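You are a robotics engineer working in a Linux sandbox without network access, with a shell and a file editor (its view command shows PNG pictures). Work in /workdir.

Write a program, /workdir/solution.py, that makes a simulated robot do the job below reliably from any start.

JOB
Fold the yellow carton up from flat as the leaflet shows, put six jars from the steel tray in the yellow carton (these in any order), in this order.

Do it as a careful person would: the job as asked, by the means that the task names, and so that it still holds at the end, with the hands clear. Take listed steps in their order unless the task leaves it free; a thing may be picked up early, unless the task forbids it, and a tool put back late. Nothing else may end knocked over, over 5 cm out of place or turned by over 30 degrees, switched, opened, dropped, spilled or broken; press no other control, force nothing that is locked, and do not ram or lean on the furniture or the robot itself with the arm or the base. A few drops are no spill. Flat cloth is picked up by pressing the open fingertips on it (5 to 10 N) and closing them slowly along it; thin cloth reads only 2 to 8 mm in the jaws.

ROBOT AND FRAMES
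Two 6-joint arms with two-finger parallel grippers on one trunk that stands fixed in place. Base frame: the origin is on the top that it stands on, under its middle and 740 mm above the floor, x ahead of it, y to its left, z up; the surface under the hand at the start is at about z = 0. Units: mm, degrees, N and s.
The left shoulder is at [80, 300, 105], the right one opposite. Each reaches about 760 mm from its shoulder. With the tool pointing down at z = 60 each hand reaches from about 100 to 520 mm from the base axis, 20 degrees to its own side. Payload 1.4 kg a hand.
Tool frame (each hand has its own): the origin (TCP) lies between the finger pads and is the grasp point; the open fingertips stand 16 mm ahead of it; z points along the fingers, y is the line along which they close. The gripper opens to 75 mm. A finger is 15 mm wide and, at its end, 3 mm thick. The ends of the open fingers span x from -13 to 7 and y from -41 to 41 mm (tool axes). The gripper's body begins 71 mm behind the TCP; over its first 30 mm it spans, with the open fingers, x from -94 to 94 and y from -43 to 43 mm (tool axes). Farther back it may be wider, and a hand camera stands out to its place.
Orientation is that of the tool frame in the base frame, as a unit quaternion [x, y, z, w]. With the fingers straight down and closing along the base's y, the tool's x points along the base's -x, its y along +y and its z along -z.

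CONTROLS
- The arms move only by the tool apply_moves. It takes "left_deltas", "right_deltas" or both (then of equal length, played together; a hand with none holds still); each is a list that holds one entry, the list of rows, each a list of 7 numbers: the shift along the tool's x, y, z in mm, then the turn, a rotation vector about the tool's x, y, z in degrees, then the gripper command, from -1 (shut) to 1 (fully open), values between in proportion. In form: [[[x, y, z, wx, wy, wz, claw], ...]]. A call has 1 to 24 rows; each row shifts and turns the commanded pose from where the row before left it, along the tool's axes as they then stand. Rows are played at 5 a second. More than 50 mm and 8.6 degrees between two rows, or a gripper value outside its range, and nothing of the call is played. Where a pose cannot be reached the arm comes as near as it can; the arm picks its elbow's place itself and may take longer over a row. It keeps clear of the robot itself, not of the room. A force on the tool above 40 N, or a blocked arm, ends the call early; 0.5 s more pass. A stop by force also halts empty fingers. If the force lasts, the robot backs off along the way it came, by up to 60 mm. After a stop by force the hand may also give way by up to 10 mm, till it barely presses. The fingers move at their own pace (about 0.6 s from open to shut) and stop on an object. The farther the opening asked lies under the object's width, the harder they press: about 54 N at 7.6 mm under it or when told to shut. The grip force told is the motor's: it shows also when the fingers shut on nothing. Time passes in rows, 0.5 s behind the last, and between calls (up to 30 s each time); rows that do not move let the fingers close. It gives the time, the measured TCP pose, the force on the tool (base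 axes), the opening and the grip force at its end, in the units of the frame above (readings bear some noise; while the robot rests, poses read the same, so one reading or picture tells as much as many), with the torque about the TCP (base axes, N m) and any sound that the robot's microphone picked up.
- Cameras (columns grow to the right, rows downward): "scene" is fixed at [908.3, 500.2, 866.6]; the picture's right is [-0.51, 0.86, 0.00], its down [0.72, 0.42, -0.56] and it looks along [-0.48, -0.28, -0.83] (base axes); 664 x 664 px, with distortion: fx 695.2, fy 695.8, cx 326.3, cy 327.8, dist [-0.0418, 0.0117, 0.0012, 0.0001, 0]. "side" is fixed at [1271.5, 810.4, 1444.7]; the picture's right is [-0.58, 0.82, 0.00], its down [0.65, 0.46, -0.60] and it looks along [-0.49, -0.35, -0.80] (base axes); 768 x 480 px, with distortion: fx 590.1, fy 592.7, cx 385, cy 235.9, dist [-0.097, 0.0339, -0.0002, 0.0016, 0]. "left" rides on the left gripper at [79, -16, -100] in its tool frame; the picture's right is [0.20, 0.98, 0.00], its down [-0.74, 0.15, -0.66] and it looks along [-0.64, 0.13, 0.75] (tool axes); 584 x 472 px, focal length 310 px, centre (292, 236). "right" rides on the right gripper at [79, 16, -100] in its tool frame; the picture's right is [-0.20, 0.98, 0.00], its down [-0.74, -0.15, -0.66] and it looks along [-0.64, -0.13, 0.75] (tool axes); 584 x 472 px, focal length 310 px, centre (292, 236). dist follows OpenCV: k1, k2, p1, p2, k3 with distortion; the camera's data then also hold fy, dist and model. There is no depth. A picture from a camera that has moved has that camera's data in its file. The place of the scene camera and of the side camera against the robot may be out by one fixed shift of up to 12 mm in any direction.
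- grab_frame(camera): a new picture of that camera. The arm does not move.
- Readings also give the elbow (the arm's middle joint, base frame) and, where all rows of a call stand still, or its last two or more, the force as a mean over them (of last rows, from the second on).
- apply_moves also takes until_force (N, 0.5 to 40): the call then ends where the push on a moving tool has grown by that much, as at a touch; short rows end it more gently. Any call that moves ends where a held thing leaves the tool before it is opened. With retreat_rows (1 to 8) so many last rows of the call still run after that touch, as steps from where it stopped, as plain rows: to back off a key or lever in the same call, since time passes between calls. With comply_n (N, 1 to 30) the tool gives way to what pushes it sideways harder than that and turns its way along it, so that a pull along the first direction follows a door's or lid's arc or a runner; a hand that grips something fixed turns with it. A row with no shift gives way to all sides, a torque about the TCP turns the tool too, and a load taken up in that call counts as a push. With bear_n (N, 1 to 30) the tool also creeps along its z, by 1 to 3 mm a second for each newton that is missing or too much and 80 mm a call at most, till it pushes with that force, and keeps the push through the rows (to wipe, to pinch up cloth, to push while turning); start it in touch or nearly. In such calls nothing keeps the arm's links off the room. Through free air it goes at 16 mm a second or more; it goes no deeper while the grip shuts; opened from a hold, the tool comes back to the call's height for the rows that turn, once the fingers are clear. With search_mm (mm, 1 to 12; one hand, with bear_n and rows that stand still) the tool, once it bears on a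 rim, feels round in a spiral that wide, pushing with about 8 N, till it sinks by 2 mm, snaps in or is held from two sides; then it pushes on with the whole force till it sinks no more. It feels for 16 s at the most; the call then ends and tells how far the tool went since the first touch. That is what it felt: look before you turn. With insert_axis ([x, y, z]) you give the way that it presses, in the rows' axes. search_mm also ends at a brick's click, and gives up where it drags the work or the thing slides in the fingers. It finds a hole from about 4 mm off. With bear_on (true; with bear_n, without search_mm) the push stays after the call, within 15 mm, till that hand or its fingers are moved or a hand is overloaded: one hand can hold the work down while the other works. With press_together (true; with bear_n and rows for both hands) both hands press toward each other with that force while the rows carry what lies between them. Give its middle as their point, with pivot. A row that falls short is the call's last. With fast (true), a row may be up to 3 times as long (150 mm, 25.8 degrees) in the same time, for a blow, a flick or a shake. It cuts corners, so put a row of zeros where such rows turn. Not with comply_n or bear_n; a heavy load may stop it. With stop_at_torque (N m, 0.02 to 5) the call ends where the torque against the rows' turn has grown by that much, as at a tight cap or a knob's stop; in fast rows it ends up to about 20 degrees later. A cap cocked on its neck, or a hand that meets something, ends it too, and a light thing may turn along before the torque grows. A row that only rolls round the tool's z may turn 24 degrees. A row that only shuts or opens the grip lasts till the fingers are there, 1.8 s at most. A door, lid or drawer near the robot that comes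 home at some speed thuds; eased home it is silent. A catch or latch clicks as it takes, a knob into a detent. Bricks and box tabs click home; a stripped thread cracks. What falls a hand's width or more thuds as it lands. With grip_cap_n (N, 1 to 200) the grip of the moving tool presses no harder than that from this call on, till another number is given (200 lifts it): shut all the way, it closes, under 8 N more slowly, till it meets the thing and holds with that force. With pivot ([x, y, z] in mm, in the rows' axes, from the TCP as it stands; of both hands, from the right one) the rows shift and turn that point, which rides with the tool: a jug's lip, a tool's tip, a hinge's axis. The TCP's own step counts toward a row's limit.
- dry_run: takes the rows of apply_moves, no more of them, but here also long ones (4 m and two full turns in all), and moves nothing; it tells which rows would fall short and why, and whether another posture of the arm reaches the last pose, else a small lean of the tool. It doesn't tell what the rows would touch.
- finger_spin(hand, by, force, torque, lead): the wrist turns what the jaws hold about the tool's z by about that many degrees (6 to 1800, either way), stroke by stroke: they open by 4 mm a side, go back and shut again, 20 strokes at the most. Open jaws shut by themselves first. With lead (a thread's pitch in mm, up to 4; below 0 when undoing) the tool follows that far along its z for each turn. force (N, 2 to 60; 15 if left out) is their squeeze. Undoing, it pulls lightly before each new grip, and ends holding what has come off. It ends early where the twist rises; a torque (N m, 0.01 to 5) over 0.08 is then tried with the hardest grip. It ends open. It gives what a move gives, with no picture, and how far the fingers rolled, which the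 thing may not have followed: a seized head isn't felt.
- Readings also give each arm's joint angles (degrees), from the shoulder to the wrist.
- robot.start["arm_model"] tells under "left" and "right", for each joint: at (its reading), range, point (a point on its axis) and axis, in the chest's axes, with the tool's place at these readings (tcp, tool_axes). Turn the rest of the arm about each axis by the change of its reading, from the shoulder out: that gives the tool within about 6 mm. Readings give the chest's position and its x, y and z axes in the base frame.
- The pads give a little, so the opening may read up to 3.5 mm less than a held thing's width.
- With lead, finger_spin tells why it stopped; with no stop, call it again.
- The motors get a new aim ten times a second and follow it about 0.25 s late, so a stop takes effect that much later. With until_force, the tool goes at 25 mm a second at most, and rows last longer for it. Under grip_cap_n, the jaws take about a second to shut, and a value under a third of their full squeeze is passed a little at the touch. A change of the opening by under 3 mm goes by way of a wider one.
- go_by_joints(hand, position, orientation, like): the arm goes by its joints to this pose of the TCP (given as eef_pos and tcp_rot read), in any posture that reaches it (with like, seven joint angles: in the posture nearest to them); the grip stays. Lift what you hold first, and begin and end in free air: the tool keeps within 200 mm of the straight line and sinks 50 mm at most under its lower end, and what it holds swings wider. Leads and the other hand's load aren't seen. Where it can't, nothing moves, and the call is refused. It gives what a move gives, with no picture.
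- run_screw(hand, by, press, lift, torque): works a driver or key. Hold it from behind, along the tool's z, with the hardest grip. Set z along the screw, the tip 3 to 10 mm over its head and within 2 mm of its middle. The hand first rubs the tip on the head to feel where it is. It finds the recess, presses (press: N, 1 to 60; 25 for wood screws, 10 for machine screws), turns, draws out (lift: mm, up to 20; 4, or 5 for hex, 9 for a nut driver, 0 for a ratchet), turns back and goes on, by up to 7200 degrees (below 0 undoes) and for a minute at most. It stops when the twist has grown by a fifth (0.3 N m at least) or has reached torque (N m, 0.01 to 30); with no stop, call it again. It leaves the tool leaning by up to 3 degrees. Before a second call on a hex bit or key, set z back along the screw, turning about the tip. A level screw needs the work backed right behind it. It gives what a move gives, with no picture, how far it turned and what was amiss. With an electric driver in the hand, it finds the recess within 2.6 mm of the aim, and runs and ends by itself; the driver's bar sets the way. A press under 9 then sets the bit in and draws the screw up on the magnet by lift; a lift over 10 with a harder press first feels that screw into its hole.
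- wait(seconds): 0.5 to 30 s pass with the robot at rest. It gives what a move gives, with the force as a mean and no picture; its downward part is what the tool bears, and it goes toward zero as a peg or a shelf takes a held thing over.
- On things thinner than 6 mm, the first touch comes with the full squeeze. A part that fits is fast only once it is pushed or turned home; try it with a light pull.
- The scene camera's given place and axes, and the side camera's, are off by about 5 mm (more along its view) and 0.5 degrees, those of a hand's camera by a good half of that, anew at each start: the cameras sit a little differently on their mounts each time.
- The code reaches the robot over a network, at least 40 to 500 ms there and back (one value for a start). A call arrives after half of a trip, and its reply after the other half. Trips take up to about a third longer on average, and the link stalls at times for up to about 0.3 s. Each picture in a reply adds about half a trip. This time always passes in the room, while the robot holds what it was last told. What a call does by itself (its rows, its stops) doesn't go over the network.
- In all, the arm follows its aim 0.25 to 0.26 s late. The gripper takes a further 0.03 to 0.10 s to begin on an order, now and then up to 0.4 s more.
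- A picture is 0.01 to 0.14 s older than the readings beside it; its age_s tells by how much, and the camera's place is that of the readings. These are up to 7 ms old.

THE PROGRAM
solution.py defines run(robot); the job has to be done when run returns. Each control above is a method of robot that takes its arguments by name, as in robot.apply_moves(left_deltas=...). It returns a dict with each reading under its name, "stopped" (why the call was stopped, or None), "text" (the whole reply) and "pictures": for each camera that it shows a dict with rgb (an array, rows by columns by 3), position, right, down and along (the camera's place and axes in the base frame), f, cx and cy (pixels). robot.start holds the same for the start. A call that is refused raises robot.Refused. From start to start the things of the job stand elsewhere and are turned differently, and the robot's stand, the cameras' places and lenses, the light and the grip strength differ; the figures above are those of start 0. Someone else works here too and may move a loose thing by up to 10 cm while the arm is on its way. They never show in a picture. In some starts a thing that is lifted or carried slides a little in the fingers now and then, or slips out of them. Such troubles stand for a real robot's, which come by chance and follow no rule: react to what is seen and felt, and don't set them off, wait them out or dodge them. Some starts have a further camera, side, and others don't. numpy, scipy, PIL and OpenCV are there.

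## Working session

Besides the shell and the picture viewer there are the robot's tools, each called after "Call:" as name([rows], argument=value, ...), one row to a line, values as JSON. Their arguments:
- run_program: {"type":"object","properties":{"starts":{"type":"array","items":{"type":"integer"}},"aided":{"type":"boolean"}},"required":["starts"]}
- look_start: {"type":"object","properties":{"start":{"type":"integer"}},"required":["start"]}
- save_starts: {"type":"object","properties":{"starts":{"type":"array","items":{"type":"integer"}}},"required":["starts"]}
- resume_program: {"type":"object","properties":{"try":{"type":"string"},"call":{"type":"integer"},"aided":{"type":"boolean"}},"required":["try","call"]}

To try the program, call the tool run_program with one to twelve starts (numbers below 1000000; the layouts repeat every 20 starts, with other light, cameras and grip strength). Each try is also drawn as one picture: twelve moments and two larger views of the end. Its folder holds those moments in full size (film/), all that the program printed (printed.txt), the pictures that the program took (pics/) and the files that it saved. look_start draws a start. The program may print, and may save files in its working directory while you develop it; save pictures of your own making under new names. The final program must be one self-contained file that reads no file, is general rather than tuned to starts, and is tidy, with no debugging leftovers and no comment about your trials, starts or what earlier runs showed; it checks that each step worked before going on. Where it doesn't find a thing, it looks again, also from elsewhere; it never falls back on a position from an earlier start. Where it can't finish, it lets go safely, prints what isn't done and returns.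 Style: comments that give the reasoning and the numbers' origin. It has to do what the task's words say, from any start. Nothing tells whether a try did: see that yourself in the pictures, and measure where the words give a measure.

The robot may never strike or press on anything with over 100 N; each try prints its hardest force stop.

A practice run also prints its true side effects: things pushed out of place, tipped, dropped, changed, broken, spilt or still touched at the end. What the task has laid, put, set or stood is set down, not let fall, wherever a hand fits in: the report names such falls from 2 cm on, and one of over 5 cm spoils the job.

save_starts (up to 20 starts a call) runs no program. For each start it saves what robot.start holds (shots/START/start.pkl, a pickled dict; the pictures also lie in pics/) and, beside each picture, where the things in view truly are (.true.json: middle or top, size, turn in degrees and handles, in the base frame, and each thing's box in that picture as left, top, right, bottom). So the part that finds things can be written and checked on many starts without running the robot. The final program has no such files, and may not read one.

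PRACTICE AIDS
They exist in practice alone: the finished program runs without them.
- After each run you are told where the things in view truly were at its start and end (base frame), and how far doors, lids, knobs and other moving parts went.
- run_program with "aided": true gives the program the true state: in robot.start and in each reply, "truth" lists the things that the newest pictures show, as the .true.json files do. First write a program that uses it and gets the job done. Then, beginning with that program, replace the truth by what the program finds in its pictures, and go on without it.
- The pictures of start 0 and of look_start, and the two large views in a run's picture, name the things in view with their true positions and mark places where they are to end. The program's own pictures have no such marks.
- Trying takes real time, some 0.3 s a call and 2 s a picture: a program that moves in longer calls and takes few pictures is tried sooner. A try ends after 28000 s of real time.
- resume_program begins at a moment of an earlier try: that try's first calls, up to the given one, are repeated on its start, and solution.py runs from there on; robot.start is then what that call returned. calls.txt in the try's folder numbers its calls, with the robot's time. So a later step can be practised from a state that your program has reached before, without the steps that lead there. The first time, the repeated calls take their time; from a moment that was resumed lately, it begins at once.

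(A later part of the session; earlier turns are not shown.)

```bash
    return lambda deg: (hinge, deg)


def ear_job(hinge, start, end, step):
    """Swings an ear, pinched from above 55 mm from its crease and about 20 mm deep."""
    def job(sign, pitch):
        ways = []
        for deg in np.r_[start, span(start, end, step)]:
            out, up = hinge.flap(deg)
            R = tool(out * sin(pitch) - hinge.along * cos(pitch), sign * up)
            ways.append(at_tip(hinge.point + 55 * out + 26 * hinge.along, R, 0))
        return ways
    return job


def end_hinge(hinge, outer, top):
    """The inner wall's crease, for these folds of the two creases below it."""
    return hinge.next(outer, OUTER).next(top, TOP)


def end_flap(carton, side):
    """How an end bends when its inner wall is turned. The loose carton takes up no sideways force,
    so all three creases carry the same moment. Each gives like a spring up to its former greatest
    bend; then the inner crease, the shortest, yields most."""
    hinge = carton.hinge(("outer", side))
    rest = np.array([carton.folds[crease] for crease in end_creases(side)])
    worked = np.clip(np.maximum(rest, 0) / 0.6 + 13, rest + 1, np.maximum(92, rest + 1))
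    folds = np.array([2 * rest - worked, worked, worked + [0, 30, 70]])

    def flap(deg):
        outer, top = (np.interp(deg, folds.sum(1), folds[:, k]) for k in (0, 1))
        return end_hinge(hinge, outer, top), deg - outer - top
    return flap


def press_way(hinge, sign, pitch, roll, lean, gap, finger, down, inward, slide):
    """One fingertip (1: the one toward the carton's middle) bears on the inner wall, which is turned
    by roll against the upright outer wall."""
    top = np.clip(roll - 35, 0, 90)
    inner = end_hinge(hinge, 90, top)
    out, up = inner.flap(roll - top)
    R = hinge.grip(lean, 0, 0, sign, pitch).R
    tip = inner.point + (INNER_GRIP + slide) * out - up * CARD / 2
    return at_tip(tip, R, gap, finger * sign, -down * Z - inward * hinge.out)


# The hand cannot follow the inner wall down into the carton, so it goes on by pressing. The upper finger
# presses the wall level, pulling inward so that the crease at the top yields first. The fingers meet on
# it and the inner one takes over; the other opens out past the outer wall. The inner finger then sweeps
# the wall down and in, till the fingers stand astride both walls.
# Rows: steps to it, share of the pitch, then the arguments of press_way from roll on.
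PRESS = np.array([
    (0, 1, 62, ROLL, 3, -1, 0, 0, 0), (2, 1, 64, 142, 18, -1, 4, 1.5, 0), (4, 0.6, 72, 115, 36, -1, 8, 2, 0),
    (4, 0.3, 100, 108, 36, -1, 10, 2, 0), (4, 0.3, 100, 82, 36, -1, 9, 1.5, 0), (3, 0.3, 98, 82, 0, -1, 8, 1, 0),
    (6, 0.3, 96, 128, 0, 1, 6, 1, 0), (6, 0.3, 96, 128, 72, 1, 6, 1, 0), (4, 0.3, 108, 94, 72, 1, 7, 1, 0),
    (4, 0.3, 128, 90, 38, 1, 8, 1, 2), (3, 0.3, 150, 90, 28, 1, 8, 0, 10), (3, 0.3, 158, 90, 28, 1, 7, 0, 19),
    (3, 0.3, 180, 90, 8, 1, 1, 0, 19)])


def roll_ways(carton, side, sign, pitch):
    """The waypoints that roll an end's inner wall over: those with it pinched, and those that press it."""
    hinge, flap = carton.hinge(("outer", side)), end_flap(carton, side)
    rest = min(ROLL, sum(carton.folds[crease] for crease in end_creases(side)))
    start = max(68, rest)  # the wrist may not reach a flatter pose; the closing fingers right the flap
    inner, fold = flap(rest)
    edge = inner.point + INNER * inner.flap(fold)[0]
    pinched = [at_tip(edge - INNER_DEPTH * hinge.flap(start)[0], hinge.grip(start, 0, 0, sign, pitch).R, 0)]
    pinched += bend_ways(flap, start - 8, ROLL, INNER_GRIP, 0, sign, pitch)
    rows = np.vstack([np.linspace(a[1:], b[1:], int(b[0]) + 1)[1:] for a, b in zip(PRESS, PRESS[1:])])
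    pressed = [press_way(hinge, sign, pitch * share, *key) for share, *key in rows]
    for way, gap in zip(pressed[1:], rows[:, 3]):
        way.gap = gap  # the fingers answer a row sooner than the arm
    return pinched, pressed


def seat_way(carton, side, sign, pitch):
    """Fingers astride an end's two walls, their tips just over the floor."""
    return press_way(carton.hinge(("outer", side)), sign, pitch * PRESS[-1, 1], *PRESS[-1, 2:]).but(gap=0)


# ---------------------------------------------------------------- handling the carton

def strain(joints):
    """A cost for working near the joints' limits."""
    return np.where(joints < 1, np.inf, np.maximum(0, 9 - joints) ** 2 * 8)


class Work:
    """What the steps share. A rating gives, for places of the carton, a cost and the best style for a step."""

    def __init__(self, arm, eyes):
        self.arm, self.eyes = arm, eyes

    @property
    def carton(self):
        return self.eyes.carton

    def table(self):
        """For planning the carton's way, the tray and the jars on it count as one block."""
        table, tray = self.eyes.table(False), Block(self.eyes.tray, TRAY, 0, JAR_TOP)
        return Table(table.edge, [tray] + [b for b in table.blocks if tray.distance(np.r_[b.place[:2], 0]) > -20])

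    def play(self, ways, **options):
        return self.arm.play(self.carton.ways(ways), **options)

    def holds(self):
        return self.arm.gap > 0.9  # pinched card reads about 2 mm, empty jaws 0

    def until(self, done, step, tries, failure):
        """Repeats a step till it is seen to have worked."""
        for _ in range(tries):
            if done():
                return
            try:
                step()
            except Trouble as trouble:
                failure = f"{failure.split(' (')[0]} ({trouble})"
                self.arm.withdraw()
                self.eyes.look(self.carton)
        if not done():
            raise Trouble(failure)

    def approach(self, way, back=45):
        """Over the walls to a spot behind the waypoint, a last look, then straight in."""
        arm = self.arm
        way, = self.carton.ways([way])
        behind = way.but(back=back)
        above = arm.eased(behind.but(max(0, 62 - lowest(behind)) * Z))
        behind = arm.eased(behind)
        arm.play(arm.route(above, max(75, self.carton.rim()[:, 2].max() + 20)))
        self.eyes.confirm()
        return arm.line(above, behind, 25) * bool(above.p[2] > behind.p[2] + 5) + arm.line(behind, way, 18) * bool(back)

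    def let_go(self, gap=30, back=45):
        arm = self.arm
        here = arm.aim.but(gap=gap)
        arm.play([here, here] + arm.line(here, arm.eased(here.but(back=back)), 25), insist=True)

    def shove(self, start, inward, end, pose, force, look):
        """Sets the shut fingertips down short of start and pushes on to end. pose(tip) gives the waypoint."""
        arm, heading = self.arm, unit(end - start)
        before = pose(start - 14 * inward)
        above = arm.eased(before.but(40 * Z))
        arm.play(arm.route(above, 130))
        look()
        down = force * Z
        press = down + force[0] * heading
        tips = np.linspace(start, end, int(norm(end - start) / 10) + 2) - 3 * inward
        ways = [pose(tip).but(force=press) for tip in tips]
        arm.play(arm.line(above, before, 12) + [before.but(force=down)] + arm.line(before, ways[0], 6) + ways[1:])
        short = np.clip((ways[-1].p - arm.now.p) @ heading, 0, 25)  # friction holds the soft arm back
        if short > 4:
            arm.play(arm.line(ways[-1], pose(tips[-1] + short * heading).but(force=press), 6))
        here = arm.now.but(gap=0)
        arm.play([here.but(-3 * heading), here.but(8 * Z - 6 * heading), arm.eased(here.but(45 * Z - 6 * heading))])

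    def push(self, rate):
        """One straight push on the flat blank's edge, toward a place that rates well."""
        arm, carton, table = self.arm, self.carton, self.table()
        goals = PLACES.reshape(-1, 3)
        goals = goals[abs(wrap(goals[:, 2] - carton.place[2])) < 75]
        costs = rate(goals)[0]
        goals, costs = goals[np.isfinite(costs)], costs[np.isfinite(costs)]
        if not len(goals):
            raise Trouble("there is no room to bring a wall to the table's edge")
        edge, rim = HALF_V + WALL, carton.rim()
        spots = [([u, -v * edge, 0], v * Y) for v in SIDES for u in (-110, -70, -35, 0, 35, 70, 110)]
        spots += [([u * 180, -v * (edge - 6), 0], v * Y) for u in SIDES for v in SIDES]
        spots += [([u * (HALF_U + END_LENGTH), v, 0], -u * X) for u in SIDES for v in (-75, 0, 75)]

        def stances(tips, inward):
            """Of the two ways round that the hand can stand, the better; and its room at each tip."""
            options = []
            for sign in SIDES:
                R = tool(-Z - 0.3 * inward, sign * np.cross(inward, Z))
                p, axes = tips - TIP * R[:, 2], np.tile(R, (len(tips), 1, 1))
                options.append((R, np.minimum(3 * ease(arm, p, axes)[1], table.hand_room(p, axes))))
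            return max(options, key=lambda option: np.append(option[1] < 6, True).argmax())

        def blocked(track, tips, inward):
            room = table.room(rim, track)
            tips = np.vstack([tips[0] - 14 * inward, tips[1:]])
            return ((room < min(4, room[0] - 3)) | (stances(tips, inward)[1] < 6) | (table.clearance(tips) < 12) |
                    (tips[:, 1] > table.edge - 15))

        start, inward, end, place = plan_shove(
            carton.place, spots, 135, blocked, lambda track: (costs + 15 * apart(track[:, None], goals, 170)).min(1))
        R = stances(np.linspace(start - 14 * inward, end, 8), inward)[0]
        # The tip bears lightly on the table, so that it cannot ride up on the card.
        self.shove(start, inward, end, lambda tip: at_tip(tip, R, 0), np.array([2.5, 0, -2]), self.eyes.confirm)
        self.eyes.look(carton.moved(place))

    def carry(self, rate):
        """Slides the carton, held by a standing wall, along the first leg of the way to a place that rates well."""
        arm, carton = self.arm, self.carton
        grips = [carton.hinge(("wall", side)).grip(carton.folds["wall", side], WALL - 26, 0, sign, 0)
                 for side in SIDES if carton.folds["wall", side] > 50 for sign in SIDES]
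        grip, places = plan_carry(arm, self.table(), carton, grips, lambda places: rate(places)[0])[0]
        places = np.vstack([carton.place, places[1:-1], places[-1]])
        places[:, 2] = np.degrees(np.unwrap(np.radians(places[:, 2])))
        places[1:-1] = (places[:-2] + places[1:-1] + places[2:]) / 3
        arm.play(self.approach(grip.but(gap=44), 35) + carton.ways([grip] * 3))
        if self.holds():
            ways = [carton.moved(place).ways([grip.but(3 * Z)])[0] for place in places]
            arm.play(ways)
            here = arm.now
            carton = carton.moved(places[np.argmin([norm(w.p - here.p) + norm(rotvec(w.R.T @ here.R)) for w in ways])])
        self.let_go()
        self.eyes.look(carton)

    def bring(self, rate):
        """Moves the carton till it lies where the next step can be done; gives that step's style."""
        for attempt in range(7):
            cost, style = rate(self.carton.place[None])
            if cost[0] < 350 + 150 * attempt:
                return style[0]
            standing = any(self.carton.folds["wall", side] > 50 for side in SIDES)
            (self.carry if standing else self.push)(rate)
        raise Trouble("the carton could not be brought into place")


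class Folder(Work):
    """The leaflet's steps."""

    def __init__(self, arm, eyes):
        super().__init__(arm, eyes)
        self.locked = set()

    def fold(self):
        def each(things, done, step, failure):
            left = list(things)
            while left:
                thing = left.pop(self.handiest(left))
                self.until(lambda: done(thing), lambda: step(thing), 5, failure)

        def over(deg):
            return lambda crease: self.carton.folds[crease] > deg

        walls, ears, ends = ([crease for crease in CREASES if crease[0] == name] for name in ("wall", "ear", "outer"))
        each(walls, over(68), self.raise_wall, "a long wall is not up")
        each(ears, over(62), self.fold_ear, "an ear is not folded in")
        each(ends, over(38), self.lift_end, "an outer end wall is not up")
        each([("inner", side) for side in SIDES], self.locked.__contains__, self.lock_end, "an end is not locked")

    def handiest(self, creases):
        """Which of these creases to work next: one that is in reach, else the one that faces the table's edge."""
        def effort(crease):
            cost = self.rating(crease)(self.carton.place[None])[0][0]
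            return min(cost, 600) - 100 * (rot(Z, self.carton.place[2]) @ self.carton.hinge(
                ("outer", crease[1]) if crease[0] == "inner" else crease).out)[1]
        return np.argmin([effort(crease) for crease in creases])

    def rating(self, crease):
        return {"wall": self.wall_rating, "ear": self.ear_rating, "outer": self.lift_rating,
                "inner": self.lock_rating}[crease[0]](crease)

    def edge_rating(self, crease, length, depth, bend, styles, overhang, slack, swept):
        """For taking a flap where it overhangs the table's edge; a finger cannot get under it on the table."""
        arm, table, hinge = self.arm, self.table(), self.carton.hinge(crease)
        start = max(0, self.carton.folds[crease])

        def job(*style):
            return (catch_ways(hinge, length, depth, start, *style)[:2] +
                    bend_ways(plain(hinge), start, bend, length - depth, *style, 37))

        def rate(places):
            cost, chosen = np.full(len(places), np.inf), np.zeros(len(places), int)
            facing = (rot(Z, places[:, 2]) @ hinge.out)[:, 1]
            for place in sorted({style[0] for style in styles}):
                tip = placed([hinge.point + place * hinge.along + length * hinge.out], places)[:, 0]
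                over = tip[:, 1] - table.edge - 12 * np.sqrt(1 - np.minimum(facing ** 2, 1)) - overhang * facing
                near = np.flatnonzero((facing > 0.5) & (over > -6) & (over < slack))
                room = table.room(swept, places[near])
                near, room = near[room > 0], room[room > 0]
                some = np.flatnonzero(np.array(styles)[:, 0] == place)
                best, joints = best_style(arm, table, job, [styles[i] for i in some], places[near])
                price = (strain(joints) + np.maximum(0, 20 - room) ** 2 + abs(np.array(styles)[some[best]]) @ [0.5, 0, 4] +
                         (over[near] - 8) ** 2 * np.where(over[near] < 8, 1, (20 / slack) ** 2))
                better = price < cost[near]
                cost[near[better]], chosen[near[better]] = price[better], some[best[better]]
            return cost, chosen
        return rate

    def bend(self, crease, styles, length, depth, bend, hold, rest):
        """Takes a flap at the table's edge, bends it past where it is to stay, and leads it back.
        Gives the fold that it should be left with."""
        style = styles[self.bring(self.rating(crease))]
        arm, hinge, start = self.arm, self.carton.hinge(crease), max(0, self.carton.folds[crease])
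        ways = catch_ways(hinge, length, depth, start, *style)
        arm.play(self.approach(ways[0], 0) + self.carton.ways(arm.line(ways[0], ways[1], 12) + ways[2:]))
        if not (self.holds() and self.play(bend_ways(plain(hinge), max(SLOPE, start + 8), bend, length - depth, *style))):
            return start
        arm.wait(hold)  # a crease that is held gives in further
        self.play(bend_ways(plain(hinge), bend, rest + 6, length - depth, *style))
        return rest

    # ------------------------------------------------------------ leaflet 2: the long walls

    def wall_rating(self, wall):
        swept = np.vstack([self.carton.moved(folds={wall: deg}).rim() for deg in (15, 90, WALL_BEND)])
        return self.edge_rating(wall, WALL, WALL_DEPTH, WALL_BEND, WALL_STYLES, 34, 60, np.unique(swept, axis=0))

    def raise_wall(self, wall):
        rest = self.bend(wall, WALL_STYLES, WALL, WALL_DEPTH, WALL_BEND, 6, 81)
        self.let_go()
        self.eyes.look(self.carton.moved(folds={wall: rest}), [wall])

    # ------------------------------------------------------------ leaflet 3: the ears

    def ear_rating(self, ear):
        """A place is the better, the more of the other unfolded ears are in reach there too."""
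        arm, carton, table = self.arm, self.carton, self.table()

        def rate(places):
            def reached(ear):
                job = ear_job(carton.hinge(ear), carton.folds[ear], EAR_BEND, 40)
                return best_style(arm, table, lambda *style: [job(*style)[0].but(back=20)] + job(*style), EAR_STYLES, places)
            chosen, joints = reached(ear)
            cost = strain(joints + 2)
            if len(places) > 1:
                for other in CREASES:
                    if other[0] == "ear" and other != ear and carton.folds[other] < 62:
                        cost += np.minimum(strain(reached(other)[1] + 2), 500)
            return cost, chosen
        return rate

    def fold_ear(self, ear):
        style = EAR_STYLES[self.bring(self.rating(ear))]
        arm, hinge, rest = self.arm, self.carton.hinge(ear), self.carton.folds[ear]
        ways = ear_job(hinge, rest, EAR_BEND, 8)(*style)
        arm.play(self.approach(ways[0].but(gap=44), 35) + self.carton.ways([ways[0]] * 3))
        if self.holds() and self.play(ways[1:]):
            arm.wait(1)
            self.play(ear_job(hinge, EAR_BEND, 94, 8)(*style)[1:])
            rest = 82
        self.let_go(24)
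        self.eyes.look(self.carton.moved(folds={ear: rest}), [ear])

    # ------------------------------------------------------------ leaflet 4: the outer end walls

    def lift_rating(self, outer):
        swept = np.vstack([self.carton.moved(folds={outer: deg}).rim() for deg in (15, 60)])
        return self.edge_rating(outer, END_LENGTH, END_DEPTH, END_BEND, END_STYLES, 80, 100, np.unique(swept, axis=0))

    def lift_end(self, outer):
        rest = self.bend(outer, END_STYLES, END_LENGTH, END_DEPTH, END_BEND, 4, 52)
        self.let_go(30, 85)
        self.eyes.look(self.carton.moved(folds={outer: rest}), end_creases(outer[1]))

    # ------------------------------------------------------------ leaflet 5: the inner walls

    def tucked(self, side):
        return sum(self.carton.folds[crease] for crease in end_creases(side)) > 225

    def lock_rating(self, inner):
        """The end must lie on the table, or the carton tips when it is pressed."""
        arm, carton, table, side = self.arm, self.carton, self.table(), inner[1]
        tucked = self.tucked(side)

        def job(_, sign, pitch):
            if tucked:
                return [seat_way(carton, side, sign, pitch).but(back=back) for back in (0, 40)]
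            pinched, pressed = roll_ways(carton, side, sign, pitch)
            return [pinched[0].but(back=25)] + pinched[::-4][::-1] + pressed[::-6][::-1]

        def rate(places):
            cost, chosen = np.full(len(places), np.inf), np.zeros(len(places), int)
            inside = table.edge - placed([[side * HALF_U, v, 0] for v in (-40, 40)], places)[..., 1].max(1)
            near = np.flatnonzero(inside > 0)
            chosen[near], joints = best_style(arm, table, job, END_STYLES, places[near])
            pitch = np.array(END_STYLES)[chosen[near], -1]
            cost[near] = strain(joints) + np.maximum(0, 20 - inside[near]) ** 2 + 6 * abs(pitch)
            return cost, chosen
        return rate

    def lock_end(self, inner):
        arm, side = self.arm, inner[1]
        _, *style = END_STYLES[self.bring(self.rating(inner))]
        seat, clicks, guess = seat_way(self.carton, side, *style), arm.clicks, self.carton
        if self.tucked(side):
            arm.play(self.approach(seat.but(gap=50), 55))
        else:
            pinched, pressed = roll_ways(self.carton, side, *style)
            arm.play(self.approach(pinched[0].but(gap=44), 30) + self.carton.ways([pinched[0]] * 3))
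            if not (self.holds() and self.play(pinched[1:])):
                self.let_go(44)
                return self.eyes.look(guess, end_creases(side))
            self.play(pressed, insist=True)
            guess = guess.moved(folds=zip(end_creases(side), END_STATES[6]))
        self.play([seat.but(force=-Z)] * 3, insist=True)
        if arm.gap > 5.5:  # both walls are in the jaws
            # Squeezed hard, the walls stand askew and the tabs miss their slots. Held lightly and pushed down, they drop in.
            self.play([seat] * 3, insist=True, grip_cap_n=9)
            for force in (6, 12, 18, 24):
                if arm.clicks == clicks:
                    self.play([seat.but(force=-force * Z)] * 2, insist=True)
            guess = guess.moved(folds=zip(end_creases(side), END_STATES[-1]))
        self.play([seat.but(gap=60)] * 2, insist=True, grip_cap_n=200)
        self.let_go(60, 60)
        self.eyes.look(guess, end_creases(side))
        if self.tucked(side) and arm.clicks > clicks:
            self.locked.add(inner)


E
python3 - <<'E'
s=open('/workdir/src/b_arm.py').read()
s=s.replace('''    def wait(self, seconds):''','''    def withdraw(self):
        """Opens the fingers and draws them back and up, out of whatever they were at."""
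        here = self.now.but(gap=min(75, self.gap + 30))
        back = self.eased(here.but(back=50 * (lowest(here) < 110)))
        ways = [here, here] + self.line(here, back) + self.line(back, self.eased(back.but(max(0, 110 - lowest(back)) * Z)))
        self.play([way for way in ways if self.room([way]) > -3], insist=True, grip_cap_n=200)

    def wait(self, seconds):''')
open('/workdir/src/b_arm.py','w').write(s)
E
```

```text
(no output)
```

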